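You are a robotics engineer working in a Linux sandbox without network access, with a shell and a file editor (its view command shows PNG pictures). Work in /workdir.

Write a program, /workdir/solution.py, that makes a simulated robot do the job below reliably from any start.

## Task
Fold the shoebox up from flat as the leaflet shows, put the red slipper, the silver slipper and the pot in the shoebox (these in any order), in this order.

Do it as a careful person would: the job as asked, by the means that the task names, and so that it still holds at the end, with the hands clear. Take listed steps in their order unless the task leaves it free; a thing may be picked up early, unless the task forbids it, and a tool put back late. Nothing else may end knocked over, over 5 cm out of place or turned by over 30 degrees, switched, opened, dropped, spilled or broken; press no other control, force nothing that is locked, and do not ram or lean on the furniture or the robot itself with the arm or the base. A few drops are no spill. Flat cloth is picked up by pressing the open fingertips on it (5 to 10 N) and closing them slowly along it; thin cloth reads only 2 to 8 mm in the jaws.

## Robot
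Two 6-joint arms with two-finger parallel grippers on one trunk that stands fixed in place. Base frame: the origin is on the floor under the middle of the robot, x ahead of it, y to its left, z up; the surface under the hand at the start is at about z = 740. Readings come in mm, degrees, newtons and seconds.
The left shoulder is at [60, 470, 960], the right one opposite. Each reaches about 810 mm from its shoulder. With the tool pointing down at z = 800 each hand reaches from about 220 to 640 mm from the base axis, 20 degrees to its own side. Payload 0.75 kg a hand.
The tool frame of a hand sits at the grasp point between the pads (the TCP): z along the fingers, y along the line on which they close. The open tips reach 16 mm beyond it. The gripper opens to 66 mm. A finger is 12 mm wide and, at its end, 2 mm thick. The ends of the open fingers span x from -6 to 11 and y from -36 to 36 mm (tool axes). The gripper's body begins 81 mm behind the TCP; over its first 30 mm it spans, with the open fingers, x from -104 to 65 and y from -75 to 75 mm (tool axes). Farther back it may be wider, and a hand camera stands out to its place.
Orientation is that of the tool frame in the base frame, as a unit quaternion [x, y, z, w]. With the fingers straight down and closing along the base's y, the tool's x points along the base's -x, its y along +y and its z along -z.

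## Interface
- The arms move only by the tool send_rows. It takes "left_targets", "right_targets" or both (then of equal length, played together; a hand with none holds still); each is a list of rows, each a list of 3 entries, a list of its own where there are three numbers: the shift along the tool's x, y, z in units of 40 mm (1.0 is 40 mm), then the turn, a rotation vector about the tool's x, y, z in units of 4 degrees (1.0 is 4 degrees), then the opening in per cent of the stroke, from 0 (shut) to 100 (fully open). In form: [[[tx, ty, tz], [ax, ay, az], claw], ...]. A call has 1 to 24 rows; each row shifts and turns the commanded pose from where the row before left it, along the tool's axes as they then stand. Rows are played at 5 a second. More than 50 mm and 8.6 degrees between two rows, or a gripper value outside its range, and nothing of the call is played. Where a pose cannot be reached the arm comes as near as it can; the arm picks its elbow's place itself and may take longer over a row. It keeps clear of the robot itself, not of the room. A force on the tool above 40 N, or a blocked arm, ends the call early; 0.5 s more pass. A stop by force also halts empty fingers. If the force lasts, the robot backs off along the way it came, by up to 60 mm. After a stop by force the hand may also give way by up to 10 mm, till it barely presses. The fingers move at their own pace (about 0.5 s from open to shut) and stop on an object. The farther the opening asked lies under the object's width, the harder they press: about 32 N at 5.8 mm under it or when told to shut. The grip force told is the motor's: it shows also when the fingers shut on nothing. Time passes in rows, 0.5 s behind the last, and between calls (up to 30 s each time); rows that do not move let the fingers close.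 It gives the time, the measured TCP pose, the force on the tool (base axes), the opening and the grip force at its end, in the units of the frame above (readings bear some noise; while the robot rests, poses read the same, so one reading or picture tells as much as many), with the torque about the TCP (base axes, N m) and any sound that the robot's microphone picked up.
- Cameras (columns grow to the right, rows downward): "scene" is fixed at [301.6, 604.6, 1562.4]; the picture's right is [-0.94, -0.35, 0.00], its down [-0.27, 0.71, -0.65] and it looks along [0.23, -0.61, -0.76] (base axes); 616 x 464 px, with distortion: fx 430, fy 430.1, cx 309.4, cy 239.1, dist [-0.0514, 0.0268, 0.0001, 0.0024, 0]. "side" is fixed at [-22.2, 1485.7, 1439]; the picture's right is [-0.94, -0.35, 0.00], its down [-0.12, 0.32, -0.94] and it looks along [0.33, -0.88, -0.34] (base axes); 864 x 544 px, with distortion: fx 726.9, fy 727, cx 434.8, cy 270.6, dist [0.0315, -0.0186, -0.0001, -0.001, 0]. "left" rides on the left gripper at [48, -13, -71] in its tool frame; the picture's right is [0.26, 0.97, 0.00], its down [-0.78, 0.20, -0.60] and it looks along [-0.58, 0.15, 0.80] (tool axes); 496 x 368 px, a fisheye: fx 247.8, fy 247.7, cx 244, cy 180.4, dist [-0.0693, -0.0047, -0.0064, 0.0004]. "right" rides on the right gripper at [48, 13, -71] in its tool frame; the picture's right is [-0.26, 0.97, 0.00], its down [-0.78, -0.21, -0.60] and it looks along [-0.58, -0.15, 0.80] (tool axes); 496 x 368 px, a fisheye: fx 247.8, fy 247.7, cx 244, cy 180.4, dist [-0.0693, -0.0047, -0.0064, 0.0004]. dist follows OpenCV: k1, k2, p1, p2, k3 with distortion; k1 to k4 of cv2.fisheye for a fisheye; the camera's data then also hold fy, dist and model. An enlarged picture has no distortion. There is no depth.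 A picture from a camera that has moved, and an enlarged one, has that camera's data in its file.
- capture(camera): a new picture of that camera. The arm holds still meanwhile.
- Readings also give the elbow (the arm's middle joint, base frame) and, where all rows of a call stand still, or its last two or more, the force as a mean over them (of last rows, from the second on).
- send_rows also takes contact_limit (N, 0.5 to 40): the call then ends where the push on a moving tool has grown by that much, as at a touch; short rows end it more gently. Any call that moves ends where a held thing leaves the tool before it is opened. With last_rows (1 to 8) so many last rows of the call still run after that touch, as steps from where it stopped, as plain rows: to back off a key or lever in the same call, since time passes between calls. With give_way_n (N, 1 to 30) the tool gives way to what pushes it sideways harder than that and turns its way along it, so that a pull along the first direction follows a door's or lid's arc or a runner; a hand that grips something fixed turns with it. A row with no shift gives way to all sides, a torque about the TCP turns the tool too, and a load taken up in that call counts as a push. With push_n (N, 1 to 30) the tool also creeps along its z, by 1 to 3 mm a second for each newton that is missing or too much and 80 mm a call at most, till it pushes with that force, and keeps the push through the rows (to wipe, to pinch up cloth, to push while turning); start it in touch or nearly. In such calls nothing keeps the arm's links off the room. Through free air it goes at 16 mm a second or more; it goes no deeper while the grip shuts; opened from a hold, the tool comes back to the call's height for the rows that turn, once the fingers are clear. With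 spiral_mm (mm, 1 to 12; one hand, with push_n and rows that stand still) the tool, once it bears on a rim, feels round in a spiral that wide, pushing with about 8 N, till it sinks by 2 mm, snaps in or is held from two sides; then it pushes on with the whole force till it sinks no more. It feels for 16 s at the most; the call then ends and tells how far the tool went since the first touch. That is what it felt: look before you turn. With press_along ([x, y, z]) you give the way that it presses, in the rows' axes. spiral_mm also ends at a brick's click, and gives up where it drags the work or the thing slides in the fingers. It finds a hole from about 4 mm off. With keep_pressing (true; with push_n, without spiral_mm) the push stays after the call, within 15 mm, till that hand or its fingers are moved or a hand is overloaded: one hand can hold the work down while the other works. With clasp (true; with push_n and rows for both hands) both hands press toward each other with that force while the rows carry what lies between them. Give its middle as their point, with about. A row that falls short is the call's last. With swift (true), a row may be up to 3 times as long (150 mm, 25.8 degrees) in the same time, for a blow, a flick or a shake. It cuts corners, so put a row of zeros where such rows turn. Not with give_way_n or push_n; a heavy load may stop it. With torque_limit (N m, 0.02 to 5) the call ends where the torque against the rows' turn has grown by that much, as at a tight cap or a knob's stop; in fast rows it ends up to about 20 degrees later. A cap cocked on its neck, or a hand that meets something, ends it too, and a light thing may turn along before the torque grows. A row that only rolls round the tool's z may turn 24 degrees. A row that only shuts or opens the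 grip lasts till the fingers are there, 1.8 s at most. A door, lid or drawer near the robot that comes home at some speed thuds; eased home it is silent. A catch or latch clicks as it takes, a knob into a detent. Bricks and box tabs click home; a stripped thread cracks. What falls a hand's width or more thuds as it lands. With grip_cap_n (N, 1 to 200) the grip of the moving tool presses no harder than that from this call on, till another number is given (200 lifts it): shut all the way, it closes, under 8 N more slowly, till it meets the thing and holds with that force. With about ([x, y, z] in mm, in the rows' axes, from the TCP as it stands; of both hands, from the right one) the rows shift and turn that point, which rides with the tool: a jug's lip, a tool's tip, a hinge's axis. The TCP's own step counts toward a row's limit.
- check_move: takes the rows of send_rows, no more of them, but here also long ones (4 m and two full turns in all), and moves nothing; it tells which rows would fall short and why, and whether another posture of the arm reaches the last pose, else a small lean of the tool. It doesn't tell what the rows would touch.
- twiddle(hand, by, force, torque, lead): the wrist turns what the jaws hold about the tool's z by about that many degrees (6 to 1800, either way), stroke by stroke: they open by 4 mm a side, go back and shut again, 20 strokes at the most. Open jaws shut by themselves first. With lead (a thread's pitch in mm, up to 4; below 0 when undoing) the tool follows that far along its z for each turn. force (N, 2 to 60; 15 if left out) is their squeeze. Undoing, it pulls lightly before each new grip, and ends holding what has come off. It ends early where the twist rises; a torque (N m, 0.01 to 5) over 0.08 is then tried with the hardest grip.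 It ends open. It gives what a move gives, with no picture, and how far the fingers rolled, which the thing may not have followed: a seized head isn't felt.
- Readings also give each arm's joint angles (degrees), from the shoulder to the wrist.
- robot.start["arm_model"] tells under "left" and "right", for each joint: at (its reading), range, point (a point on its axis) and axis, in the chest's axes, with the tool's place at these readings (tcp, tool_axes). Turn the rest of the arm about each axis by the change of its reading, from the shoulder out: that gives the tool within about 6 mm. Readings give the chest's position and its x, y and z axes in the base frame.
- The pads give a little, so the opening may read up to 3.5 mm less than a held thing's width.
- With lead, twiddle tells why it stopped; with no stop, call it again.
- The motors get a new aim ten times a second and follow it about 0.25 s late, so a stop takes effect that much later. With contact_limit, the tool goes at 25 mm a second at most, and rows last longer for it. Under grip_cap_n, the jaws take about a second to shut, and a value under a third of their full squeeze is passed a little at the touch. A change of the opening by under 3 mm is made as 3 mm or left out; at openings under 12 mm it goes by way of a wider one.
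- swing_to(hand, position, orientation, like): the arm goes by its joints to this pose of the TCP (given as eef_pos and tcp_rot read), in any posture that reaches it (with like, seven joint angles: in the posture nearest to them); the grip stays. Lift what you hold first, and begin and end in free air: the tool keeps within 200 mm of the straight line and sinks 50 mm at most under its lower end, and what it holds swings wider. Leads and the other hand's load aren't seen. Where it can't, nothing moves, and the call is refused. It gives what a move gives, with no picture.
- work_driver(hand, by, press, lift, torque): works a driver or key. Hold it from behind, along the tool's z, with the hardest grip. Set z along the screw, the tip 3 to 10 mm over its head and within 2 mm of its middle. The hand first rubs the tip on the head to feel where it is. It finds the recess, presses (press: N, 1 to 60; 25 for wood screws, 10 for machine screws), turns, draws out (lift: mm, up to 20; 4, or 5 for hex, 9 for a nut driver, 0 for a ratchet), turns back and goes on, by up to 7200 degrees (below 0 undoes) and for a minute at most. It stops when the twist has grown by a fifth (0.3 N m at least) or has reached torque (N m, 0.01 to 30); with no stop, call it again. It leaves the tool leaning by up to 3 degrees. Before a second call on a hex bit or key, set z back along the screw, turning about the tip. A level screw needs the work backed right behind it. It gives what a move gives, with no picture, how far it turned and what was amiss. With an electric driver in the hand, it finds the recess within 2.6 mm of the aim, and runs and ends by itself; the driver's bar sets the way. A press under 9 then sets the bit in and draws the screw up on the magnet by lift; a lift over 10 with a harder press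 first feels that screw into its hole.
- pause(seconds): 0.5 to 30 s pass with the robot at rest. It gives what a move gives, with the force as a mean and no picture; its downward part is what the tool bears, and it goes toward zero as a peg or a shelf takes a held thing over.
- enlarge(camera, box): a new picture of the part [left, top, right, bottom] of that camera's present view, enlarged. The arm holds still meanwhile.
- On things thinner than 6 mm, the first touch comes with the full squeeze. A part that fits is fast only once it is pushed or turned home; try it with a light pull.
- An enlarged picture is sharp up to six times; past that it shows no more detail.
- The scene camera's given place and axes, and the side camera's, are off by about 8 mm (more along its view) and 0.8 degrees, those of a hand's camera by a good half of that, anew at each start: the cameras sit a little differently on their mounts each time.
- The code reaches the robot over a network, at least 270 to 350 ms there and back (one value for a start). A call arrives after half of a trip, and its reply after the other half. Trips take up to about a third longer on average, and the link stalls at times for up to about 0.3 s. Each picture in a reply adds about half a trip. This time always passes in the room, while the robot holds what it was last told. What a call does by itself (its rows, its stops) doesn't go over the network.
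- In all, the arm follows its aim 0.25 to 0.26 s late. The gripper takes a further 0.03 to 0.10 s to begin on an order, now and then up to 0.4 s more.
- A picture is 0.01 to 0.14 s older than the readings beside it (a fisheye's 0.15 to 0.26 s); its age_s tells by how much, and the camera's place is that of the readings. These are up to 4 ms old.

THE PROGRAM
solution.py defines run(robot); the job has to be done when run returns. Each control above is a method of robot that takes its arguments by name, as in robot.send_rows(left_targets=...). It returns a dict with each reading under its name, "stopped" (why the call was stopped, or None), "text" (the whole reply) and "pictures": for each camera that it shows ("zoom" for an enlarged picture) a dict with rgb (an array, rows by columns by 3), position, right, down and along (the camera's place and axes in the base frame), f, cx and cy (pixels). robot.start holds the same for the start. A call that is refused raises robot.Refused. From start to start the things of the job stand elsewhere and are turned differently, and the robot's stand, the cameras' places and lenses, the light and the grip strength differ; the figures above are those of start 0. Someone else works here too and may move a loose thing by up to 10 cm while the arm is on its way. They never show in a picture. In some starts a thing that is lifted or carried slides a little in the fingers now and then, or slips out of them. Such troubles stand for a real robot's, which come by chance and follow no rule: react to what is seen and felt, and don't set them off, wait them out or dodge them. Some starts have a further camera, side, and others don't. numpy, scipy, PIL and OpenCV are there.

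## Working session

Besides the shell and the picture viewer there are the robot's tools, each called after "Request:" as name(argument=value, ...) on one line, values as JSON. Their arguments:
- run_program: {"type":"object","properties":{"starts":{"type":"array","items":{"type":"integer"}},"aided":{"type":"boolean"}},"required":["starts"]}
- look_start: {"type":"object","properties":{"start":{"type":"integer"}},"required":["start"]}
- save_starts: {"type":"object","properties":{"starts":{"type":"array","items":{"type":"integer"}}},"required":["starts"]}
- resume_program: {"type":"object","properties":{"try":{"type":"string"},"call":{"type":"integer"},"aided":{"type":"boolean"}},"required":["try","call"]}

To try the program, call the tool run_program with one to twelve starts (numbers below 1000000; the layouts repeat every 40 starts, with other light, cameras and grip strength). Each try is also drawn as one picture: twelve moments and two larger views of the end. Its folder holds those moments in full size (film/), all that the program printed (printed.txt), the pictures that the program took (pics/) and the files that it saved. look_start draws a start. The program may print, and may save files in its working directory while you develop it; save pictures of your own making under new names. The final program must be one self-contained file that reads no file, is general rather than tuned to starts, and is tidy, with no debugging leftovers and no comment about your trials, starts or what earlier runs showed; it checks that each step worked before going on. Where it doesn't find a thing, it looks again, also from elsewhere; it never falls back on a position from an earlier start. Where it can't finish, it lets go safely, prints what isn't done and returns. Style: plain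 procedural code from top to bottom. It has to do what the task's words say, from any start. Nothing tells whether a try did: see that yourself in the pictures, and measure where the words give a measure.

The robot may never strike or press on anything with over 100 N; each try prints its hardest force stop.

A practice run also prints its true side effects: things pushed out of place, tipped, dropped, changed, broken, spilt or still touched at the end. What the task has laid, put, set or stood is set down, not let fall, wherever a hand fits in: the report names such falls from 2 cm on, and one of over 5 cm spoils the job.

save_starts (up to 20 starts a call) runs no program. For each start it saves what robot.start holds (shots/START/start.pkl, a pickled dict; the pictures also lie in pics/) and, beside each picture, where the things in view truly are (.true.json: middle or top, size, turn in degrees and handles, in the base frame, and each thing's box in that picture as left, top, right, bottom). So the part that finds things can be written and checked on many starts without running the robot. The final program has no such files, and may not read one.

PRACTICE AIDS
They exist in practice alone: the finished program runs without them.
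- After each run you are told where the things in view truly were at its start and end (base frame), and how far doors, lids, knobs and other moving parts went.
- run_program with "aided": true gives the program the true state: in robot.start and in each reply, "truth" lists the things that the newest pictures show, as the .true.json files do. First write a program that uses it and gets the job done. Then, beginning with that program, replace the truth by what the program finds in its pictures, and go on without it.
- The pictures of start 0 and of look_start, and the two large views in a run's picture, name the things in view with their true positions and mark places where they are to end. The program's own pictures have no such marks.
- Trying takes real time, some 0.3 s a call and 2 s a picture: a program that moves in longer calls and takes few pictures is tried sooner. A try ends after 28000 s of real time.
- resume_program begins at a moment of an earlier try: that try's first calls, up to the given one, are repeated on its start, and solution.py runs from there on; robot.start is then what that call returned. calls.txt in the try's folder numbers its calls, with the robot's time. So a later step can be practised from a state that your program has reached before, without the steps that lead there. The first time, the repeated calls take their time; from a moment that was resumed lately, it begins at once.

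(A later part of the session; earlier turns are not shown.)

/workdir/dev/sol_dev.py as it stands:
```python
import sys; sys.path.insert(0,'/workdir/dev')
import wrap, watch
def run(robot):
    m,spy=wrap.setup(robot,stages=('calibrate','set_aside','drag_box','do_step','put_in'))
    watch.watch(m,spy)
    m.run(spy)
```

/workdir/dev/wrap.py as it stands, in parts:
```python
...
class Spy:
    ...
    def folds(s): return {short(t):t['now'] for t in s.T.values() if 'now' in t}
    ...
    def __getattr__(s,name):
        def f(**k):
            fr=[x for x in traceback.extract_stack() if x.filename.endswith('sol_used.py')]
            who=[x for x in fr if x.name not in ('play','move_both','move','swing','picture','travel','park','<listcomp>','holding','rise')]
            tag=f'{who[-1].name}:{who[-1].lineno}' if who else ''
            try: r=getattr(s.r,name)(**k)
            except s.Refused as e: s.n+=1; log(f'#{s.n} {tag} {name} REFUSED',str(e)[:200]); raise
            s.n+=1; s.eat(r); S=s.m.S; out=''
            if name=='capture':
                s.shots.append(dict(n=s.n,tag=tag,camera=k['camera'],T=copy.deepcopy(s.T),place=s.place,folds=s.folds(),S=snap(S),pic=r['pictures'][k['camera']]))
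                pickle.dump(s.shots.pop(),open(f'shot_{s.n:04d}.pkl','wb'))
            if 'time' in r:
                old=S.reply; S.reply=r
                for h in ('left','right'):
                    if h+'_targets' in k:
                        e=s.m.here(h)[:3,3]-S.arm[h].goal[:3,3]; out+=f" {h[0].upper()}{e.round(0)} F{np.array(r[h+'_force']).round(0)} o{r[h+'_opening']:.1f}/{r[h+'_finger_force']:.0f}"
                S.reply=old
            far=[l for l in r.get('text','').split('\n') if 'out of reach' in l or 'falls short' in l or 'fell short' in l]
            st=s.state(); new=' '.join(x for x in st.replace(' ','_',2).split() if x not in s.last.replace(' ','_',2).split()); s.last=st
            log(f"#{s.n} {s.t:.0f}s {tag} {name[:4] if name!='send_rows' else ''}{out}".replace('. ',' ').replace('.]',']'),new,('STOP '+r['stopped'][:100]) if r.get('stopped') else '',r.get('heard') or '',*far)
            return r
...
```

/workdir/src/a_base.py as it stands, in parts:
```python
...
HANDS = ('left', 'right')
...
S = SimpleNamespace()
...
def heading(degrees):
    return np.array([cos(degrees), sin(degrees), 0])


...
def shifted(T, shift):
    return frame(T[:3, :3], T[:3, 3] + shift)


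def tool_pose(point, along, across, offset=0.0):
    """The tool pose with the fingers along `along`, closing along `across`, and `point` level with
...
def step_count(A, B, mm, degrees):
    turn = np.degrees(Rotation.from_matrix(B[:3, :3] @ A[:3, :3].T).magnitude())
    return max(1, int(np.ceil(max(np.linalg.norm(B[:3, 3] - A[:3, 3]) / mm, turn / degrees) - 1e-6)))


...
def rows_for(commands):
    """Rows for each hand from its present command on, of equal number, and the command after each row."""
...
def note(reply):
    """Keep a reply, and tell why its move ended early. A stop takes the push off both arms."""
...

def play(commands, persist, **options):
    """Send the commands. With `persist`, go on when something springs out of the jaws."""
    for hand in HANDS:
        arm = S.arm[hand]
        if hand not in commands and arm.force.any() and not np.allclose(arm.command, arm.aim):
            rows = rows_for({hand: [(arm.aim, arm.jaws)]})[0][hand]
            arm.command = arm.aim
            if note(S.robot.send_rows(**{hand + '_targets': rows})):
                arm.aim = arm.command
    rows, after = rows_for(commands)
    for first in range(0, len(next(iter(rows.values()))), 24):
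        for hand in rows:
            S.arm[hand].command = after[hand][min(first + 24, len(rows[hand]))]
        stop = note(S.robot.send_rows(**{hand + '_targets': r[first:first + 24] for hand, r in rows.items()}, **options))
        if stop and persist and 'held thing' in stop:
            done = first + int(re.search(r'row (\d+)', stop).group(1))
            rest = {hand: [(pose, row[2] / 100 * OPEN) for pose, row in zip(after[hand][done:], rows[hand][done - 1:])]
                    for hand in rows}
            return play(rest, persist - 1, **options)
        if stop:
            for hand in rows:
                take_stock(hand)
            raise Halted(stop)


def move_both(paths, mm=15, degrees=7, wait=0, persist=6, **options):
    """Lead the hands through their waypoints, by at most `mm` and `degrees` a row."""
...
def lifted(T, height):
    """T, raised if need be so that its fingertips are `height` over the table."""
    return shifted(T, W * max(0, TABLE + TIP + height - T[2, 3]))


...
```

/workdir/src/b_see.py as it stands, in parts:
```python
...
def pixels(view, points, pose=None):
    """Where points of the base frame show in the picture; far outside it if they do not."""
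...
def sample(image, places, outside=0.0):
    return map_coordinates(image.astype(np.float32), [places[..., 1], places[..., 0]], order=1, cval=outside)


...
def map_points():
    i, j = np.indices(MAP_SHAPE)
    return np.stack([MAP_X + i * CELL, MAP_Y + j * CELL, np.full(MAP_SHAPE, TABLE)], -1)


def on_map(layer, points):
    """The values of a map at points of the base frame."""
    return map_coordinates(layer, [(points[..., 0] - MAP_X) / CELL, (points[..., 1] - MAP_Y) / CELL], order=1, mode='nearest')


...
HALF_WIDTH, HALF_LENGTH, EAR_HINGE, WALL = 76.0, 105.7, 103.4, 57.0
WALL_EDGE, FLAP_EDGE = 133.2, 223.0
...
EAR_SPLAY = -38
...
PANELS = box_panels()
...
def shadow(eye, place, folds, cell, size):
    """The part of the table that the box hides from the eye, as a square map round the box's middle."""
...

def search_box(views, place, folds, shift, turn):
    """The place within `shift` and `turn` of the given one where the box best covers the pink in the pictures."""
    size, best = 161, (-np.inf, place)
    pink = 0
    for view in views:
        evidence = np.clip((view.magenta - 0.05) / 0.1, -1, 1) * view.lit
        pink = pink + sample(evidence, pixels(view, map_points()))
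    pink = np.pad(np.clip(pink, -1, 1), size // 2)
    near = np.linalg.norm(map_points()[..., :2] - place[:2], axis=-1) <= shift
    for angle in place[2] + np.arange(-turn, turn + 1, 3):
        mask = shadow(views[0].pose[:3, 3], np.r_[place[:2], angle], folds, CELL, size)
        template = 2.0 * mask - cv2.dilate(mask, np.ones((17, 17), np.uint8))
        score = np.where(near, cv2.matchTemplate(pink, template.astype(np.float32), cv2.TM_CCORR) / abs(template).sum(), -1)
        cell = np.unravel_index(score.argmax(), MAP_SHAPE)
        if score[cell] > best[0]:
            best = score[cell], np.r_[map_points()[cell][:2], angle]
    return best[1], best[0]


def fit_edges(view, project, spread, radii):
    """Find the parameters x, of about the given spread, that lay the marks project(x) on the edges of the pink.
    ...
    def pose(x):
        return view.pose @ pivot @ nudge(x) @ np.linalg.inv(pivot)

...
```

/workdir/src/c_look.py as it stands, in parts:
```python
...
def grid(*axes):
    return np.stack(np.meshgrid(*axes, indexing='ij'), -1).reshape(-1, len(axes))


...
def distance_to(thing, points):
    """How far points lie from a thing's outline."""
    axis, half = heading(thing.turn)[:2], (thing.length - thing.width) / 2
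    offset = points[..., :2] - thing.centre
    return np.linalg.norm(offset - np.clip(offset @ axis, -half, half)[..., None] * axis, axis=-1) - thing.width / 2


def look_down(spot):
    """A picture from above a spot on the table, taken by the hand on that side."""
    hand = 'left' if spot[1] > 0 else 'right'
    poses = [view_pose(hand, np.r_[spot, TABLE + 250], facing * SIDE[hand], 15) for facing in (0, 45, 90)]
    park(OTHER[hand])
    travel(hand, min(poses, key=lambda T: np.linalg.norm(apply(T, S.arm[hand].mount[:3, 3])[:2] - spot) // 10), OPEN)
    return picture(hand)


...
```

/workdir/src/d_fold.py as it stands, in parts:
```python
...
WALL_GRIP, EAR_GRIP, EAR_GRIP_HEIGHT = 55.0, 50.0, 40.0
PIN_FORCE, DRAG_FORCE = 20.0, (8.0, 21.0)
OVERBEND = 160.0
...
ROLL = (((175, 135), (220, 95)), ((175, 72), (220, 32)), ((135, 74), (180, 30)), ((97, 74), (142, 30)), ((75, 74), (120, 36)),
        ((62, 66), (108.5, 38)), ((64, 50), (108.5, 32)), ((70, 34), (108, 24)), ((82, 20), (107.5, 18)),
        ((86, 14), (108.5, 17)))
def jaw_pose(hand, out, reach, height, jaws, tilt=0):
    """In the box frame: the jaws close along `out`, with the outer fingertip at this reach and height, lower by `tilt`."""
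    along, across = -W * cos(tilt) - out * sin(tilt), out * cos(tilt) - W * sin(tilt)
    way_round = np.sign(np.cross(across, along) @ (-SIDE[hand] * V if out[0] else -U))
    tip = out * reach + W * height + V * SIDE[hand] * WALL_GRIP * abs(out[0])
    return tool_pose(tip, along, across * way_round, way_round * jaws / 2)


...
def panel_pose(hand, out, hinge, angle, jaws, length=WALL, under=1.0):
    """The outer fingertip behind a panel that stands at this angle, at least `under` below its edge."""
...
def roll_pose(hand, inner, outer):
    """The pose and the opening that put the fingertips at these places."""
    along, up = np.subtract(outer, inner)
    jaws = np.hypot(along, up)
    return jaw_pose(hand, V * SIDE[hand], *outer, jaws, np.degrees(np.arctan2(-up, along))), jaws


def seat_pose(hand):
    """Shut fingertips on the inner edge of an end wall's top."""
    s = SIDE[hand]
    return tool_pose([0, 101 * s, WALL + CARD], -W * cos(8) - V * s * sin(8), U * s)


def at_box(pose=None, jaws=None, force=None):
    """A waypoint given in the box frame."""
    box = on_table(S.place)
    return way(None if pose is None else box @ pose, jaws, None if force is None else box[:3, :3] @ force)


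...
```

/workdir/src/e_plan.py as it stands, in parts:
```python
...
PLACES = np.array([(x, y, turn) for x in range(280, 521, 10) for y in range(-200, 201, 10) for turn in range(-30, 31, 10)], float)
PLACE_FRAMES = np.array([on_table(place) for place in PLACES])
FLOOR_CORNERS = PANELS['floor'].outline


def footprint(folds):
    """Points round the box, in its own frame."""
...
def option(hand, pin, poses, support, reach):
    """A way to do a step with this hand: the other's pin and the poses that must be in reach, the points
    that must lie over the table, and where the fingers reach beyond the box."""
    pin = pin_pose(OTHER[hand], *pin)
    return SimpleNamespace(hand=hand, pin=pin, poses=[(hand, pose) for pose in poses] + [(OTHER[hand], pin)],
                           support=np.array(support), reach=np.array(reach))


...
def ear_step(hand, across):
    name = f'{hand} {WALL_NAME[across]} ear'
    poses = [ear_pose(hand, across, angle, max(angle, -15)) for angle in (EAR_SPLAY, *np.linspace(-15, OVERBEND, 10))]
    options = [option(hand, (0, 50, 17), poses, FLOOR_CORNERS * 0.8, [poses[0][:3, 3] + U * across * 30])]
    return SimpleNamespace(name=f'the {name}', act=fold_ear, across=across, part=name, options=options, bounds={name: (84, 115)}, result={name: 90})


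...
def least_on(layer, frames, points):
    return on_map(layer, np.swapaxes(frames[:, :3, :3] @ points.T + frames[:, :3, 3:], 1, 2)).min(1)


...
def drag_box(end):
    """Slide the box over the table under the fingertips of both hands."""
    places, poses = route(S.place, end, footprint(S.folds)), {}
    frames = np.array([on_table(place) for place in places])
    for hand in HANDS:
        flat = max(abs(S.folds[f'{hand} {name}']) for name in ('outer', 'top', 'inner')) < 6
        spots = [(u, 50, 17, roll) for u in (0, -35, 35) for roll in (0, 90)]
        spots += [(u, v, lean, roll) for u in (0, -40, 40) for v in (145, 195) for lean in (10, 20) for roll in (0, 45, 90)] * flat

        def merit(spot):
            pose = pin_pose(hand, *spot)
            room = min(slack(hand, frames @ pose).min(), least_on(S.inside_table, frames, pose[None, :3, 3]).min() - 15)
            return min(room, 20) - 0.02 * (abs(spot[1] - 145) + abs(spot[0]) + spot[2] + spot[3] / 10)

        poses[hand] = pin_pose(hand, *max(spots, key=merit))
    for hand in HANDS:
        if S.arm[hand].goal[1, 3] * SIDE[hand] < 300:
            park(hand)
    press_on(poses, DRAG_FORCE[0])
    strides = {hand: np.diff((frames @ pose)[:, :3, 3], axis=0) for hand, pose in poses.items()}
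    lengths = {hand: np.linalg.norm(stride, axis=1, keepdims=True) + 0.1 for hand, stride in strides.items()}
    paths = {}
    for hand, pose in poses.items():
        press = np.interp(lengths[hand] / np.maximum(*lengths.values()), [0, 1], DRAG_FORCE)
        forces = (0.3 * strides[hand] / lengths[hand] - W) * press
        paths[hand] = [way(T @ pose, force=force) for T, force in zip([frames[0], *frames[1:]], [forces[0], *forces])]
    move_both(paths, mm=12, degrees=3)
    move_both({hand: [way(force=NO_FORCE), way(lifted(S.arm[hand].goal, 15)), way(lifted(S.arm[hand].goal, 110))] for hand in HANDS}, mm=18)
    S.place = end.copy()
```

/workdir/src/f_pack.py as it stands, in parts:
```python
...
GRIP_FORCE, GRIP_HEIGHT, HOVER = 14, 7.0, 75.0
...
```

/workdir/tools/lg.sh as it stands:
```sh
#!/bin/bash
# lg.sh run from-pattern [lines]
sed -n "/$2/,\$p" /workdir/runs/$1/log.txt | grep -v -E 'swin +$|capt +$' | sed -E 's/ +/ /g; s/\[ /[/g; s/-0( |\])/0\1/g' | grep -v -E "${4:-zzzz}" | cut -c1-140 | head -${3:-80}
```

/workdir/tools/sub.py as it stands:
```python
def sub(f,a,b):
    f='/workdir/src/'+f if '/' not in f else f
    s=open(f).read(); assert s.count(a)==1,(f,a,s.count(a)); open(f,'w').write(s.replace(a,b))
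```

Request:
resume_program(try="048_start65", call=126, aided=true)

```text
start 65: the program ran to its end; ended at 603 s after 146 calls; force stops 0; side effects: none; picture: runs/050_start65/film.png
truly, at the start (base frame, mm): shoebox middle [460.0, -72.0, 741.0], turned -65.0 degrees; red slipper middle [414.0, 280.0, 758.0], turned -48.0 degrees; shoebox inside top [464.0, -70.0, 742.0], turned -65.0 degrees; silver slipper middle [361.0, -356.0, 758.0], turned 22.0 degrees; pot middle [556.0, -338.0, 759.0], turned -109.0 degrees; shoebox left inner wall middle [378.0, 106.0, 741.0], turned to 0.0 degrees (shut 90.0, open 0.0); shoebox left wall top middle [391.0, 78.0, 741.0], turned to 0.0 degrees (shut 90.0, open 0.0); shoebox left outer wall middle [404.0, 50.0, 741.0], turned to 0.0 degrees (shut 90.0, open 0.0); shoebox left front ear middle [309.0, 10.0, 741.0], turned to 0.0 degrees (shut 90.0, open 0.0); shoebox right front ear middle [424.0, -240.0, 741.0], turned to 0.0 degrees (shut 90.0, open 0.0); shoebox left back ear middle [496.0, 96.0, 741.0], turned to 0.0 degrees (shut 90.0, open 0.0); shoebox right inner wall middle [542.0, -250.0, 741.0], turned to 0.0 degrees (shut 90.0, open 0.0); shoebox right wall top middle [529.0, -222.0, 741.0], turned to 0.0 degrees (shut 90.0, open 0.0); shoebox right outer wall middle [516.0, -194.0, 741.0], turned to 0.0 degrees (shut 90.0, open 0.0); shoebox front wall middle [365.0, -116.0, 741.0], turned to 0.0 degrees (shut 90.0, open 0.0); shoebox back wall middle [555.0, -28.0, 741.0], turned to 0.0 degrees (shut 90.0, open 0.0)
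truly, at the end (base frame, mm): shoebox middle [423.0, -43.0, 741.0], turned -96.0 degrees; red slipper middle [434.0, 327.0, 758.0], turned -47.0 degrees; shoebox inside top [427.0, -44.0, 742.0], turned -96.0 degrees; silver slipper middle [348.0, -396.0, 758.0], turned 22.0 degrees; pot middle [556.0, -338.0, 759.0], turned -109.0 degrees; shoebox left outer wall middle [437.0, 90.0, 741.0], turned to -0.0 degrees (shut 90.0, open 0.0); shoebox right wall top middle [406.0, -208.0, 741.0], turned to 1.0 degrees (shut 90.0, open 0.0); shoebox left wall top middle [441.0, 121.0, 741.0], turned to 1.0 degrees (shut 90.0, open 0.0); shoebox right outer wall middle [409.0, -177.0, 741.0], turned to -0.0 degrees (shut 90.0, open 0.0); shoebox right inner wall middle [402.0, -238.0, 742.0], turned to -0.0 degrees (shut 90.0, open 0.0); shoebox left inner wall middle [444.0, 151.0, 742.0], turned to -0.0 degrees (shut 90.0, open 0.0); shoebox left front ear middle [335.0, 105.0, 741.0], turned to 0.1 degrees (shut 90.0, open 0.0); shoebox right back ear middle [511.0, -191.0, 741.0], turned to 0.1 degrees (shut 90.0, open 0.0); shoebox right front ear middle [306.0, -169.0, 741.0], turned to 0.1 degrees (shut 90.0, open 0.0); shoebox left back ear middle [540.0, 83.0, 741.0], turned to 0.0 degrees (shut 90.0, open 0.0); shoebox front wall middle [319.0, -32.0, 741.0], turned to 0.1 degrees (shut 90.0, open 0.0)
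truly, parts that move: shoebox left inner wall turns from 90 (shut) to 0 (open) degrees: 0 at the start, 0 to 0 on the way, -0 at the end; shoebox left wall top turns from 90 (shut) to 0 (open) degrees: 0 at the start, 0 to 1.1 on the way, 1 at the end; shoebox left outer wall turns from 90 (shut) to 0 (open) degrees: 0 at the start, -0.1 to 0 on the way, -0 at the end; shoebox left front ear turns from 90 (shut) to 0 (open) degrees: 0 at the start, 0 to 0.1 on the way, 0.1 at the end; shoebox right front ear turns from 90 (shut) to 0 (open) degrees: 0 at the start, 0 to 0.1 on the way, 0.1 at the end; shoebox left back ear turns from 90 (shut) to 0 (open) degrees: 0 at the start, 0 to 0.1 on the way, 0 at the end; shoebox right inner wall turns from 90 (shut) to 0 (open) degrees: 0 at the start, 0 to 0 on the way, -0 at the end; shoebox right wall top turns from 90 (shut) to 0 (open) degrees: 0 at the start, 0 to 1.2 on the way, 1 at the end
```

```bash
cd /workdir; grep -E 'RESULT|HALT|STOP' runs/050_start65/log.txt | sed -E 's/ +/ /g' | cut -c1-170
```

```text
RESULT base 8 21 [406.1 -46.5 -13.3] -> [390, -40, -20] got [393.1 -41.5 -19.1]
RESULT base 8 21 [393.1 -41.5 -19.1] -> [450, -60, 15] got [470. -51.6 7.3]
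RESULT base 8 21 [470. -51.6 7.3] -> [390, -40, -20] got [402.6 -49.8 -13.8]
RESULT base 8 21 [402.6 -49.8 -13.8] -> [420, -48, -5] got [421.6 -45.3 -5.3]
RESULT fix 8 21 [421.6 -45.3 -5.3] -> [390, -40, -20] got [391.4 -43. -18.4]
RESULT fix 8 21 [391.4 -43. -18.4] -> [450, -60, 15] got [451.6 -52.7 11. ]
RESULT fix 8 21 [451.6 -52.7 11. ] -> [390, -40, -20] got [399.3 -46.5 -15.1]
RESULT fix 8 21 [399.3 -46.5 -15.1] -> [420, -48, -5] got [422.6 -46.8 -5.3]
RESULT fix 6 18 [422.6 -46.8 -5.3] -> [390, -40, -20] got [394.7 -41.9 -18.1]
RESULT fix 6 18 [394.7 -41.9 -18.1] -> [450, -60, 15] got [445.6 -57.5 9.9]
RESULT fix 6 18 [445.6 -57.5 9.9] -> [390, -40, -20] got [397.1 -43.5 -14.4]
RESULT fix 6 18 [397.1 -43.5 -14.4] -> [420, -48, -5] got [419.3 -47.2 -5.8]
RESULT base 5 22 [419.3 -47.2 -5.8] -> [390, -40, -20] got [394.7 -41.9 -18.1]
RESULT base 5 22 [394.7 -41.9 -18.1] -> [450, -60, 15] got [457.4 -53.5 10. ]
RESULT base 5 22 [457.4 -53.5 10. ] -> [390, -40, -20] got [395.3 -44.6 -17.2]
RESULT base 5 22 [395.3 -44.6 -17.2] -> [420, -48, -5] got [421.8 -44.5 -6. ]
```

```bash
cd /workdir; python - <<'EOF'
import sys; sys.path.insert(0,'tools')
from sub import sub
sub('e_plan.py',"zip([frames[0], *frames[1:]], [forces[0], *forces])","zip(frames, [forces[0], *forces])")
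sub('d_fold.py',"20.0, (8.0, 21.0)","20.0, (6.0, 22.0)")
EOF
cp dev/sol_dev.py solution.py; tools/lg.sh 048_start61 'do_step the right end' 45 | cut -c1-200; grep -E '^#247' runs/048_start61/log.txt; sed -n 245,249p runs/048_start61/calls.txt | cut -c1-300
```

```text
> do_step the right end wall @225 [383 -8 5.7] FW=90 BW=90 LFE=89 LBE=89 RFE=91 RBE=88 LWT=1 RWT=1
 box 1v None q=1.00 at [381.1 -8.9 5.5] err [0.7 0.1 -0.1] FW=90 BW=89 RFE=92 RBE=89
#227 494s loosen_edge:1089 R[0 0 -1] F[6 4 -1] o61.9/0 
#229 498s meet_edge:1078 R[-1 1 2] F[2 1 3] o61.9/0 
#230 500s meet_edge:1079 R[1 0 1] F[-5 -13 10] o62.9/4 
#231 503s loosen_edge:1092 R[1 1 1] F[-6 -12 10] o62.4/2 [382_-7_5.7] RWT=2 RIW=2 
#232 505s loosen_edge:1093 R[-1 0 -2] F[6 6 -5] o66.0/0 LFE=88 RWT=1 RIW=1 
#233 506s meet_edge:1078 R[0 0 -1] F[7 5 -4] o66.0/0 
#234 509s meet_edge:1079 R[1 0 2] F[-9 -15 11] o66.0/0 [383_-7_5.7] 
#235 510s raise_panel:1104 R[1 1 2] F[2 -4 5] o66.0/0 [383_-7_5.8] 
#236 516s raise_panel:1119 R[5 -54 -15] F[-5 -6 0] o66.0/0 ROW=39 RWT=11 RIW=10 
#237 519s raise_panel:1119 R[0 2 2] F[-7 -7 0] o25.9/0 RBE=89 ROW=85 RWT=7 RIW=6 
#238 524s raise_end:1155 R[0 0 -1] F[7 8 -2] o25.9/0 RBE=88 ROW=46 RWT=24 RIW=1 
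#239 527s roll_end:1162 R[-1 1 1] F[2 0 4] o60.5/0 
#240 532s roll_end:1164 R[2 0 1] F[-4 -5 4] o53.0/0 RBE=90 ROW=90 RWT=70 RIW=11 
#241 538s roll_end:1164 R[1 3 2] F[-2 -3 2] o40.6/0 RFE=90 RWT=102 RIW=22 
#242 540s roll_end:1164 R[0 2 2] F[-5 -5 3] o22.1/0 [383_-7_5.7] RWT=104 RIW=57 
#243 543s roll_end:1172 R[1 1 0] F[1 0 1] o7.7/2 [383_-7_6.0] RWT=81 RIW=99 STOP stopped in row 5 (right hand): the held thing left the tool
#244 544s roll_end:1172 L[-1 1 -1] F[-6 6 20] o2.2/0 RWT=82 RIW=98 
#245 545s roll_end:1172 R[1 0 0] F[0 1 -5] o7.9/3 
#246 548s roll_end:1173 R[-3 0 -1] F[1 10 17] o7.9/3 [383_-7_5.7] RWT=89 RIW=92 click, click
#247 549s roll_end:1176 R[-2 -5 -16] F[-3 -5 4] o23.5/0 [383_-7_6.0] RIW=91 STOP stopped in row 3 (left hand): the force on the tool passed 
< do_step @247 HALTED stopped in row 3 (left hand): the force on the tool passed its limit at 40 N (the readings are from [383 -7 6.0] FW=90
#248 550s let_go:340 L[-1 1 -1] F[1 0 19] o2.2/0 
#249 552s let_go:340 R[1 0 1] F[-1 -3 1] o29.8/0 
#250 554s let_go:341 R[0 1 -4] F[0 1 -6] o30.0/0 
#251 556s let_go:340 L[0 0 -1] F[-4 6 8] o2.2/0 [384_-8_6.0] 
#252 558s let_go:341 L[-1 1 -6] F[0 1 -5] o2.2/0 [384_-8_5.7] 
> do_step the right end wall @254 [384 -8 5.7] FW=90 BW=90 LFE=88 LBE=89 RFE=90 RBE=90 LWT=1 ROW=90 RWT=89 RIW=91
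#255 564s picture_of_box:891 R[0 0 -1] F[8 2 1] o66.0/0 
 box 1v right outer q=1.01 at [382.6 -7.9 5.5] err [1.2 1.3 -0.1] FW=90 BW=90 RFE=92 RBE=89 ROW=90 RWT=90 RIW=90
 box 3v right outer q=1.01 at [382.6 -7.9 5.5] err [1.2 1.1 -0.1] FW=90 BW=90 RFE=92 RBE=89 ROW=90 RWT=90 RIW=90
> set_aside red slipper @261 [384 -8 5.7] FW=90 BW=90 LFE=88 LBE=89 RFE=90 RBE=90 LWT=1 ROW=90 RWT=89 RIW=91
#263 582s look_down:855 L[-1 2 0] F[-1 -2 -2] o65.8/0 
#264 583s look_down:855 swin [384_-8_5.8] 
 found red slipper [397.3 312.8] 22 s=1.08 inbox [45.5 317.8] err [-0.4 -1.7] 0
< set_aside @265 -> None est [382.6 -7.9 5.5] [384 -8 5.8] FW=90 BW=90 LFE=88 LBE=89 RFE=90 RBE=90 LWT=1 ROW=90 RWT=89 RIW=91
> set_aside silver slipper @265 [384 -8 5.8] FW=90 BW=90 LFE=88 LBE=89 RFE=90 RBE=90 LWT=1 ROW=90 RWT=89 RIW=91
#266 588s look_down:854 swin [384_-8_5.7] 
#267 589s look_down:855 swin [384_-8_5.8] 
 found silver slipper [405.5 -399.2] 35 s=0.97 inbox [-14.8 -391.8] err [-0.1 0.2] -2
< set_aside @268 -> None est [382.6 -7.9 5.5] [384 -8 5.8] FW=90 BW=90 LFE=88 LBE=89 RFE=90 RBE=90 LWT=1 ROW=90 RWT=89 RIW=91
> set_aside pot @268 [384 -8 5.8] FW=90 BW=90 LFE=88 LBE=89 RFE=90 RBE=90 LWT=1 ROW=90 RWT=89 RIW=91
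 found pot [575.3 -291.7] 4 s=1.00 inbox [164.5 -301.1] err [1.4 3.3] -3
< set_aside @270 -> None est [382.6 -7.9 5.5] [384 -8 5.8] FW=90 BW=90 LFE=88 LBE=89 RFE=90 RBE=90 LWT=1 ROW=90 RWT=89 RIW=91
#247 549s roll_end:1176  R[ -2  -5 -16] F[-3 -5  4] o23.5/0 [383_-7_6.0] RIW=91 STOP stopped in row 3 (left hand): the force on the tool passed its limit at 40 N (the readings are from  
245 545.1 s send_rows
246 547.8 s send_rows
247 549.3 s send_rows
248 550.4 s send_rows
249 552.1 s send_rows
```

```bash
cd /workdir; cat > tools/lint.py <<'EOF'
import ast,sys,builtins,collections
src=open(sys.argv[1]).read(); tree=ast.parse(src)
top={}
for n in tree.body:
    if isinstance(n,(ast.FunctionDef,ast.ClassDef)):
        if n.name in top: print('redefined',n.name)
        top[n.name]=n.lineno
    elif isinstance(n,(ast.Import,ast.ImportFrom)):
        for a in n.names: top[(a.asname or a.name).split('.')[0]]=n.lineno
    elif isinstance(n,ast.Assign):
        for t in n.targets:
            for x in ast.walk(t):
                if isinstance(x,ast.Name):
                    if x.id in top: print('redefined',x.id)
                    top[x.id]=n.lineno
loads=collections.Counter(x.id for x in ast.walk(tree) if isinstance(x,ast.Name) and isinstance(x.ctx,ast.Load))
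print('unused top:',[k for k in top if not loads[k]])
for f in tree.body:
    if isinstance(f,ast.FunctionDef):
        st={x.id for x in ast.walk(f) if isinstance(x,ast.Name) and isinstance(x.ctx,ast.Store)}|{a.arg for x in ast.walk(f) if isinstance(x,ast.arguments) for a in x.args+x.kwonlyargs+[y for y in (x.vararg,x.kwarg) if y]}|{x.name for x in ast.walk(f) if isinstance(x,(ast.FunctionDef,ast.ExceptHandler)) and x is not f and x.name}
        ld={x.id for x in ast.walk(f) if isinstance(x,ast.Name) and isinstance(x.ctx,ast.Load)}
        un=[k for k in st-ld if k!='_']; ud=[k for k in ld-st if k not in top and not hasattr(builtins,k)]; sh=[k for k in st if k in top]
        if un or ud or sh: print(f.name,'unused',un,'undefined',ud,'shadows',sh)
at=collections.defaultdict(lambda:[0,0])
for x in ast.walk(tree):
    if isinstance(x,ast.Attribute) and isinstance(x.value,ast.Name) and x.value.id=='S': at[x.attr][isinstance(x.ctx,ast.Load)]+=1
print(dict(at)); L=src.split('\n'); print('lines',len(L),'max',max(map(len,L)),'>130:',sum(len(l)>130 for l in L),'>120:',sum(len(l)>120 for l in L))
EOF
cat src/[a-z]_*.py > /tmp/all.py; python tools/lint.py /tmp/all.py; grep -n -B3 '^# -----' /tmp/all.py | cut -c1-90
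```

```text
unused top: ['run']
{'reply': [2, 3], 'heard': [3, 1], 'place': [6, 33], 'inside_table': [1, 5], 'off_leaflet': [1, 7], 'folds': [5, 24], 'box_seen': [5, 2], 'caution': [2, 1], 'arm': [1, 48], 'robot': [1, 5], 'things': [1, 9], 'doubt': [3, 4]}
lines 1571 max 148 >130: 18 >120: 54
33-    """A move has ended early."""
34-
35-
36:# ---------------------------------------------------------------- geometry
--
98-    return frame(Rotation.from_rotvec(turn * share).as_matrix() @ A[:3, :3], A[:3, 3] +
99-
100-
101:# ---------------------------------------------------------------- the arms
--
203-    return S.reply[hand + '_opening']
204-
205-
206:# ---------------------------------------------------------------- moving
--
360-            travel(hand, rest_pose(hand))
361-
362-
363:# ---------------------------------------------------------------- pictures
--
432-    return map_coordinates(layer, [(points[..., 0] - MAP_X) / CELL, (points[..., 1] - 
433-
434-
435:# ---------------------------------------------------------------- the box
--
582-    return x, np.linalg.inv(information), visible.mean(1) > 0.8, found & (abs(miss) < 
583-
584-
585:# ---------------------------------------------------------------- finding the blank a
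--
742-
743-
744-
745:# ---------------------------------------------------------------- looking for the thi
--
877-    raise Stuck(f'the {name} is not to be seen')
878-
879-
880:# ---------------------------------------------------------------- looking at the box
--
987-            S.place = before
988-    S.folds = expected
989-    raise Halted('the shoebox is not to be made out')
990:# ---------------------------------------------------------------- folding
--
1189-        press_on({hand: seat_pose(hand)}, 24)
1190-
1191-
1192:# ---------------------------------------------------------------- where to do each s
--
1329-    S.place = end.copy()
1330-
1331-
1332:# ---------------------------------------------------------------- moving the things
--
1473-        carry(name, apply(on_table(S.place), [0, v, 0])[:2], S.place[2] + turn, CARD,
1474-        if inside_walls(find_thing(name).centre) < 15:
1475-            raise Halted(f'the {name} has not landed in the shoebox')
1476:# ---------------------------------------------------------------- the job
```

View /workdir/start0/pics/000_scene.png

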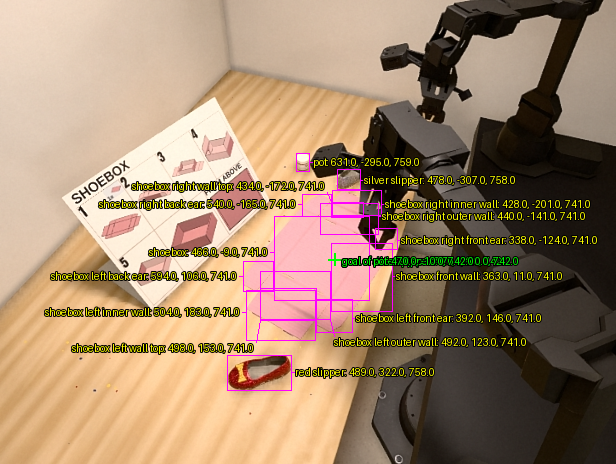

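```bash
cd /workdir; cat > tools/build.py <<'EOF'
import glob
open('/workdir/solution.py','w').write('\n\n\n'.join(open(f).read().strip('\n') for f in sorted(glob.glob('/workdir/src/[a-z]_*.py')))+'\n')
EOF
for f in src/[a-z]_*.py; do awk -v f=$f 'length>128 {print f":"NR": "$0}' $f; done
```

```text
src/b_see.py:210:         peak = np.maximum(fall - 0.6 * fall.max(1, keepdims=True), 0) * (abs(np.arange(fall.shape[1]) - fall.argmax(1)[:, None]) <= 4)
src/b_see.py:269:     x, covariance, visible, matched = fit_edges(view, lambda x: pixels(view, marks, pose(x)), np.repeat([1.2, 0.25], 3) * radii[0], radii)
src/c_look.py:8: SLIPPER_RIM = [(-60, 3, 12), (-55, 11, 12), (-47, 17, 12), (-36, 21, 13), (-22, 23, 16), (-10, 21, 20), (0, 19, 21), (12, 17, 24),
src/c_look.py:17:         return SimpleNamespace(length=37, width=37, on=np.r_[ring * 15, ring[::2] * 8] + W * 39, off=ring * 23 + W * 39, turns=[0], full=1.0)
src/c_look.py:96:         found[name] = SimpleNamespace(centre=best[:2], turn=best[2], length=shape.length, width=shape.width, score=scores.max() / shape.full)
src/c_look.py:98:         other.score > thing.score and min(distance_to(other, thing.centre), distance_to(thing, other.centre)) < 5 for other in found.values())}
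src/c_look.py:175:         pink = sample(np.clip((view.magenta - 0.05) / 0.1, -1, 1) * view.lit, pixels(view, table)) * (on_map(S.off_leaflet, table) > 0)
src/c_look.py:184:         return sum((pink * shadow(view.pose[:3, 3], S.place, folds, cell, size)).sum() + 20 * sample(sharp, pixels(view, marks)).sum()
src/c_look.py:193:         choices = np.clip(best + step * grid(*([np.arange(-2, 3), np.arange(-4, 5, 2)][:len(best)])), -50 * ('ear' in part), 180)
src/d_fold.py:29:         return jaw_pose(hand, out, hinge + (length - 13) * cos(angle) + sin(angle) - 1, (length - 13) * sin(angle) - cos(angle) + 1, jaws)
src/d_fold.py:76:     targets = {hand: T for hand, T in targets.items() if not S.arm[hand].force.any() or step_count(S.arm[hand].goal, T, 10, 5) > 1}
src/d_fold.py:165:     arc = [at_box(shifted(panel_pose(hand, out, HALF_LENGTH, a, 26, WALL + 4), W * WALL), 26, -3 * out * sin(a)) for a in range(100, 161, 10)]
src/e_plan.py:3: PLACES = np.array([(x, y, turn) for x in range(280, 521, 10) for y in range(-200, 201, 10) for turn in range(-30, 31, 10)], float)
src/e_plan.py:27:         poses = [jaw_pose(hand, out, WALL_EDGE + 8, 0, OPEN, 8)] + [panel_pose(hand, out, HALF_WIDTH, a, 26) for a in (90, OVERBEND)]
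src/e_plan.py:30:     return SimpleNamespace(name=f'the {name} wall', act=fold_wall, across=across, part=name, options=options, bounds={name: (84, 110)},
src/e_plan.py:38:     return SimpleNamespace(name=f'the {name}', act=fold_ear, across=across, part=name, options=options, bounds={name: (84, 115)}, result={name: 90})
src/e_plan.py:43:     poses = [jaw_pose(hand, out, *spot) for spot in ((FLAP_EDGE + 8, 0, OPEN, 8), (106, 105, 26), (60, 73, 26), (107, 5, 8, -8))]
src/e_plan.py:46:     options = [option(hand, (0, 50, 17), poses, [*FLOOR_CORNERS * 0.8, out * (FLAP_EDGE + 8) - U * 10], [tip + U * 25, tip - U * 25])]
src/e_plan.py:49:     return SimpleNamespace(name=f'the {hand} end wall', act=fold_end, across=0, part=f'{hand} outer', options=options, result=result,
src/e_plan.py:78:                              least_on(S.off_leaflet, frames, np.r_[step.rim, way_to.reach]) - 6], 0) for way_to in step.options])
src/e_plan.py:117:         spots += [(u, v, lean, roll) for u in (0, -40, 40) for v in (145, 195) for lean in (10, 20) for roll in (0, 45, 90)] * flat
src/e_plan.py:137:     move_both({hand: [way(force=NO_FORCE), way(lifted(S.arm[hand].goal, 15)), way(lifted(S.arm[hand].goal, 110))] for hand in HANDS}, mm=18)
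src/f_pack.py:10:     return np.array([tool_pose([x, y, TABLE + GRIP_HEIGHT + 15 * abs(across)], heading(turn) * along + heading(turn + 90) * across - W,
src/f_pack.py:44:                 plan, worth = (grip, np.r_[spot, grip[2] + change], lean), room - np.abs(lean) @ [0.25, 0.8] - 0.01 * abs(change)
```

```bash
cd /workdir; cp -r src /tmp/src_048; python - <<'EOF'
import sys; sys.path.insert(0,'tools')
from sub import sub
sub('b_see.py',"""        peak = np.maximum(fall - 0.6 * fall.max(1, keepdims=True), 0) * (abs(np.arange(fall.shape[1]) - fall.argmax(1)[:, None]) <= 4)
""","""        near_best = abs(np.arange(fall.shape[1]) - fall.argmax(1)[:, None]) <= 4
        peak = np.maximum(fall - 0.6 * fall.max(1, keepdims=True), 0) * near_best
""")
sub('b_see.py',"""    x, covariance, visible, matched = fit_edges(view, lambda x: pixels(view, marks, pose(x)), np.repeat([1.2, 0.25], 3) * radii[0], radii)
""","""    spread = np.repeat([1.2, 0.25], 3) * radii[0]
    x, covariance, visible, matched = fit_edges(view, lambda x: pixels(view, marks, pose(x)), spread, radii)
""")
sub('c_look.py',"""(0, 19, 21), (12, 17, 24),
               (25, 15, 27)""","""(0, 19, 21),
               (12, 17, 24), (25, 15, 27)""")
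sub('c_look.py',"""        return SimpleNamespace(length=37, width=37, on=np.r_[ring * 15, ring[::2] * 8] + W * 39, off=ring * 23 + W * 39, turns=[0], full=1.0)
""","""        lid, beside = np.r_[ring * 15, ring[::2] * 8] + W * 39, ring * 23 + W * 39
        return SimpleNamespace(length=37, width=37, on=lid, off=beside, turns=[0], full=1.0)
""")
sub('c_look.py',"""        found[name] = SimpleNamespace(centre=best[:2], turn=best[2], length=shape.length, width=shape.width, score=scores.max() / shape.full)
    return {name: thing for name, thing in found.items() if thing.score > 0.62 and not any(
        other.score > thing.score and min(distance_to(other, thing.centre), distance_to(thing, other.centre)) < 5 for other in found.values())}
""","""        found[name] = SimpleNamespace(centre=best[:2], turn=best[2], length=shape.length, width=shape.width,
                                      score=scores.max() / shape.full)
    return {name: thing for name, thing in found.items()
            if thing.score > 0.62 and not any(other.score > thing.score and overlap(thing, other) for other in found.values())}
""")
sub('c_look.py',"""def look_down(spot):""","""def overlap(thing, other):
    return min(distance_to(other, thing.centre), distance_to(thing, other.centre)) < 5


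def look_down(spot):""")
sub('c_look.py',"""        pink = sample(np.clip((view.magenta - 0.05) / 0.1, -1, 1) * view.lit, pixels(view, table)) * (on_map(S.off_leaflet, table) > 0)
""","""        pink = pink_at(view, table) * (on_map(S.off_leaflet, table) > 0)
""")
sub('b_see.py',"""    pink = 0
    for view in views:
        evidence = np.clip((view.magenta - 0.05) / 0.1, -1, 1) * view.lit
        pink = pink + sample(evidence, pixels(view, map_points()))
    pink = np.pad(np.clip(pink, -1, 1), size // 2)
""","""    pink = np.pad(np.clip(sum(pink_at(view, map_points()) for view in views), -1, 1), size // 2)
""")
sub('b_see.py',"""def search_box(views""","""def pink_at(view, points):
    \"\"\"How far these points show in the box's colour (1) or in another (-1).\"\"\"
    return sample(np.clip((view.magenta - 0.05) / 0.1, -1, 1) * view.lit, pixels(view, points))


def search_box(views""")
sub('c_look.py',"""        return sum((pink * shadow(view.pose[:3, 3], S.place, folds, cell, size)).sum() + 20 * sample(sharp, pixels(view, marks)).sum()
                   for view, pink, sharp in evidence)
""","""        return sum((pink * shadow(view.pose[:3, 3], S.place, folds, cell, size)).sum()
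                   + 20 * sample(sharp, pixels(view, marks)).sum() for view, pink, sharp in evidence)
""")
sub('c_look.py',"""        choices = np.clip(best + step * grid(*([np.arange(-2, 3), np.arange(-4, 5, 2)][:len(best)])), -50 * ('ear' in part), 180)
""","""        changes = grid(*[np.arange(-2, 3), np.arange(-4, 5, 2)][:len(best)])
        choices = np.clip(best + step * changes, -50 * ('ear' in part), 180)
""")
sub('d_fold.py',"""        return jaw_pose(hand, out, hinge + (length - 13) * cos(angle) + sin(angle) - 1, (length - 13) * sin(angle) - cos(angle) + 1, jaws)
""","""        up = length - 13
        return jaw_pose(hand, out, hinge + up * cos(angle) + sin(angle) - 1, up * sin(angle) - cos(angle) + 1, jaws)
""")
sub('d_fold.py',"""    targets = {hand: T for hand, T in targets.items() if not S.arm[hand].force.any() or step_count(S.arm[hand].goal, T, 10, 5) > 1}
""","""    targets = {hand: T for hand, T in targets.items()
               if not S.arm[hand].force.any() or step_count(S.arm[hand].goal, T, 10, 5) > 1}
""")
sub('d_fold.py',"""    arc = [at_box(shifted(panel_pose(hand, out, HALF_LENGTH, a, 26, WALL + 4), W * WALL), 26, -3 * out * sin(a)) for a in range(100, 161, 10)]
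""","""    arc = [at_box(shifted(panel_pose(hand, out, HALF_LENGTH, a, 26, WALL + 4), W * WALL), 26, -3 * out * sin(a))
           for a in range(100, 161, 10)]
""")
sub('e_plan.py',"""PLACES = np.array([(x, y, turn) for x in range(280, 521, 10) for y in range(-200, 201, 10) for turn in range(-30, 31, 10)], float)
""","""PLACES = grid(np.arange(280.0, 521, 10), np.arange(-200, 201, 10), np.arange(-30, 31, 10))
""")
sub('e_plan.py',"""        poses = [jaw_pose(hand, out, WALL_EDGE + 8, 0, OPEN, 8)] + [panel_pose(hand, out, HALF_WIDTH, a, 26) for a in (90, OVERBEND)]
""","""        poses = [jaw_pose(hand, out, WALL_EDGE + 8, 0, OPEN, 8)]
        poses += [panel_pose(hand, out, HALF_WIDTH, angle, 26) for angle in (90, OVERBEND)]
""")
sub('e_plan.py',"""    return SimpleNamespace(name=f'the {name} wall', act=fold_wall, across=across, part=name, options=options, bounds={name: (84, 110)},
                           result={name: 90, f'left {name} ear': EAR_SPLAY, f'right {name} ear': EAR_SPLAY})
""","""    result = {name: 90, f'left {name} ear': EAR_SPLAY, f'right {name} ear': EAR_SPLAY}
    return SimpleNamespace(name=f'the {name} wall', act=fold_wall, across=across, part=name, options=options,
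                           result=result, bounds={name: (84, 110)})
""")
sub('e_plan.py',"""    return SimpleNamespace(name=f'the {name}', act=fold_ear, across=across, part=name, options=options, bounds={name: (84, 115)}, result={name: 90})
""","""    return SimpleNamespace(name=f'the {name}', act=fold_ear, across=across, part=name, options=options,
                           result={name: 90}, bounds={name: (84, 115)})
""")
sub('e_plan.py',"""    poses = [jaw_pose(hand, out, *spot) for spot in ((FLAP_EDGE + 8, 0, OPEN, 8), (106, 105, 26), (60, 73, 26), (107, 5, 8, -8))]
    poses += [seat_pose(hand), *(roll_pose(hand, *tips)[0] for tips in ROLL)]
    tip = out * (FLAP_EDGE + 30)
    options = [option(hand, (0, 50, 17), poses, [*FLOOR_CORNERS * 0.8, out * (FLAP_EDGE + 8) - U * 10], [tip + U * 25, tip - U * 25])]
""","""    spots = (FLAP_EDGE + 8, 0, OPEN, 8), (106, 105, 26), (60, 73, 26), (107, 5, 8, -8)
    poses = [jaw_pose(hand, out, *spot) for spot in spots] + [roll_pose(hand, *tips)[0] for tips in ROLL] + [seat_pose(hand)]
    support, tip = [*FLOOR_CORNERS * 0.8, out * (FLAP_EDGE + 8) - U * 10], out * (FLAP_EDGE + 30)
    options = [option(hand, FLOOR_PIN, poses, support, [tip + U * 25, tip - U * 25])]
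""")
sub('e_plan.py',"option(hand, (0, 50, 17), poses, FLOOR_CORNERS * 0.8,","option(hand, FLOOR_PIN, poses, FLOOR_CORNERS * 0.8,")
sub('e_plan.py',"""FLOOR_CORNERS = PANELS['floor'].outline
""","""FLOOR_CORNERS = PANELS['floor'].outline
# Where a hand holds the floor down while the other works on the far end: its u and v, and its lean.
FLOOR_PIN = (0, 50, 17)
""")
sub('e_plan.py',"""    return SimpleNamespace(name=f'the {hand} end wall', act=fold_end, across=0, part=f'{hand} outer', options=options, result=result,
                           bounds=dict.fromkeys(layers, (75, 106)))
""","""    return SimpleNamespace(name=f'the {hand} end wall', act=fold_end, across=0, part=f'{hand} outer', options=options,
                           result=result, bounds=dict.fromkeys(layers, (75, 106)))
""")
sub('e_plan.py',"""                             least_on(S.off_leaflet, frames, np.r_[step.rim, way_to.reach]) - 6], 0) for way_to in step.options])
""","""                             least_on(S.off_leaflet, frames, np.r_[step.rim, way_to.reach]) - 6], 0)
                     for way_to in step.options])
""")
sub('e_plan.py',"""        spots += [(u, v, lean, roll) for u in (0, -40, 40) for v in (145, 195) for lean in (10, 20) for roll in (0, 45, 90)] * flat
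""","""        spots += list(grid((0, -40, 40), (145, 195), (10, 20), (0, 45, 90))) * flat
""")
sub('e_plan.py',"""    move_both({hand: [way(force=NO_FORCE), way(lifted(S.arm[hand].goal, 15)), way(lifted(S.arm[hand].goal, 110))] for hand in HANDS}, mm=18)
""","""    move_both({hand: [way(force=NO_FORCE), way(lifted(arm.goal, 15)), way(lifted(arm.goal, 110))]
               for hand, arm in S.arm.items()}, mm=18)
""")
sub('f_pack.py',"""    return np.array([tool_pose([x, y, TABLE + GRIP_HEIGHT + 15 * abs(across)], heading(turn) * along + heading(turn + 90) * across - W,
                               heading(turn + 90)) for x, y, turn in np.linspace(start, end, 12)])
""","""    z = TABLE + GRIP_HEIGHT + 15 * abs(across)
    return np.array([tool_pose([x, y, z], heading(turn) * along + heading(turn + 90) * across - W, heading(turn + 90))
                     for x, y, turn in np.linspace(start, end, 12)])
""")
sub('f_pack.py',"""                plan, worth = (grip, np.r_[spot, grip[2] + change], lean), room - np.abs(lean) @ [0.25, 0.8] - 0.01 * abs(change)
""","""                plan = grip, np.r_[spot, grip[2] + change], lean
                worth = room - np.abs(lean) @ [0.25, 0.8] - 0.01 * abs(change)
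""")
EOF
python tools/build.py; python tools/lint.py solution.py; python - <<'EOF'
import sys; sys.path.insert(0,'/workdir')
import solution as m, numpy as np
print(m.PLACES[:9], m.PLACES.dtype, m.PLACES.shape)
print(list(m.grid((0, -40, 40), (145, 195), (10, 20), (0, 45, 90)))[:4])
flat = max(abs(np.float64(3)),2.0) < 6
print(type(flat), [1,2]*flat if True else 0)
EOF
```

```text
unused top: ['run']
{'reply': [2, 3], 'heard': [3, 1], 'place': [6, 33], 'inside_table': [1, 5], 'off_leaflet': [1, 7], 'folds': [5, 24], 'box_seen': [5, 2], 'caution': [2, 1], 'arm': [1, 47], 'robot': [1, 5], 'things': [1, 9], 'doubt': [3, 4]}
lines 1595 max 128 >130: 0 >120: 32
[[ 280. -200.  -30.]
 [ 280. -200.  -20.]
 [ 280. -200.  -10.]
 [ 280. -200.    0.]
 [ 280. -200.   10.]
 [ 280. -200.   20.]
 [ 280. -200.   30.]
 [ 280. -190.  -30.]
 [ 280. -190.  -20.]] float64 (7175, 3)
[array([  0, 145,  10,   0]), array([  0, 145,  10,  45]), array([  0, 145,  10,  90]), array([  0, 145,  20,   0])]Traceback (most recent call last):
  File "<stdin>", line 6, in <module>
TypeError: can't multiply sequence by non-int of type 'numpy.bool'
```

```bash
cd /workdir; python - <<'EOF'
import sys; sys.path.insert(0,'tools')
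from sub import sub
sub('e_plan.py',"""        flat = max(abs(S.folds[f'{hand} {name}']) for name in ('outer', 'top', 'inner')) < 6
        spots = [(u, 50, 17, roll) for u in (0, -35, 35) for roll in (0, 90)]
        spots += list(grid((0, -40, 40), (145, 195), (10, 20), (0, 45, 90))) * flat
""","""        spots = list(grid((0, -35, 35), [50], [17], (0, 90)))
        if all(abs(S.folds[f'{hand} {name}']) < 6 for name in ('outer', 'top', 'inner')):
            spots.extend(grid((0, -40, 40), (145, 195), (10, 20), (0, 45, 90)))
""")
EOF
cat runs/*/log.txt | grep -o 'STOP .*' | sed -E 's/[0-9]+/N/g; s/(left|right)/H/' | cut -c1-110 | sort | uniq -c | sort -rn | head -20; cat runs/*/log.txt | grep -o 'REFUSED .*' | sed -E 's/[0-9]+/N/g' | cut -c1-200 | sort | uniq -c | sort -rn | head
```

```text
     39 STOP stopped in row N (H hand): the held thing left the tool; the commanded pose is now the measured o 
     35 STOP stopped in row N (H hand): the held thing left the tool; the commanded pose is now the measured  
     12 STOP stopped in row N (H hand): the force on the tool passed its limit at N N (the readings are from 
      9 STOP stopped in row N (H hand): the force on the tool passed its limit at N N (the readings are from  
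      6 STOP stopped in row N (H hand): the force on the tool passed its limit at N N (the readings are from after the
      5 STOP stopped in row N (H hand): the force on the tool passed its limit at N N (the readings are fro 
      3 STOP stopped in row N (H hand): the held thing left the tool; the commanded pose is now the  
      3 STOP stopped in row N (H hand): the force on the tool passed its limit at N N (the readings 
      2 STOP stopped in row N (H hand): the held thing left the tool; the commanded pose is now the measured o click, 
      2 STOP stopped in row N (H hand): the held thing left the tool; the commanded pose is now the measured  click, c
      1 STOP stopped in row N (H hand): the held thing left the tool; the commanded pose is now the measured one
      1 STOP stopped in row N (H hand): the held thing left the tool; the commanded pose is now the measured 
      1 STOP stopped in row N (H hand): the force on the tool changed by as much as was asked; the commanded pose now 
      1 STOP stopped in row N (H hand): the arm was blocked (hand on the other arm); the commanded  
```

```bash
cd /workdir; python - <<'EOF'
import sys; sys.path.insert(0,'tools')
from sub import sub
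sub('a_base.py','''def play(commands, persist, **options):
    """Send the commands. With `persist`, go on when something springs out of the jaws."""
    for hand in HANDS:
        arm = S.arm[hand]
        if hand not in commands and arm.force.any() and not np.allclose(arm.command, arm.aim):
            rows = rows_for({hand: [(arm.aim, arm.jaws)]})[0][hand]
            arm.command = arm.aim
            if note(S.robot.send_rows(**{hand + '_targets': rows})):
                arm.aim = arm.command
    rows, after = rows_for(commands)
    for first in range(0, len(next(iter(rows.values()))), 24):
        for hand in rows:
            S.arm[hand].command = after[hand][min(first + 24, len(rows[hand]))]
        stop = note(S.robot.send_rows(**{hand + '_targets': r[first:first + 24] for hand, r in rows.items()}, **options))
        if stop and persist and 'held thing' in stop:
''','''def send(rows, after, first=0, **options):
    """Send as many rows, from the first on, as one call takes. Tells why they ended early, if they did."""
    try:
        reply = S.robot.send_rows(**{hand + '_targets': r[first:first + 24] for hand, r in rows.items()}, **options)
    except S.robot.Refused as refusal:
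        return f'a move is refused: {refusal}'
    for hand in rows:
        S.arm[hand].command = after[hand][min(first + 24, len(rows[hand]))]
    return note(reply)


def play(commands, persist, **options):
    """Send the commands, once a holding hand presses again. With `persist`, go on when something springs out of the jaws."""
    for hand, arm in S.arm.items():
        if hand not in commands and arm.force.any() and not np.allclose(arm.command, arm.aim):
            if send(*rows_for({hand: [(arm.aim, arm.jaws)]})):
                arm.aim = arm.command
    rows, after = rows_for(commands)
    for first in range(0, len(next(iter(rows.values()))), 24):
        stop = send(rows, after, first, **options)
        if stop and persist and 'held thing' in stop:
''')
sub('../dev/wrap.py' if False else '/workdir/dev/wrap.py',"('play','move_both'","('send','play','move_both'")
EOF
python tools/build.py; python tools/lint.py solution.py
```

```text
unused top: ['run']
{'reply': [2, 3], 'heard': [3, 1], 'place': [6, 33], 'inside_table': [1, 5], 'off_leaflet': [1, 7], 'folds': [5, 24], 'box_seen': [5, 2], 'caution': [2, 1], 'arm': [1, 47], 'robot': [1, 5], 'things': [1, 9], 'doubt': [3, 4]}
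lines 1601 max 128 >130: 0 >120: 32
```

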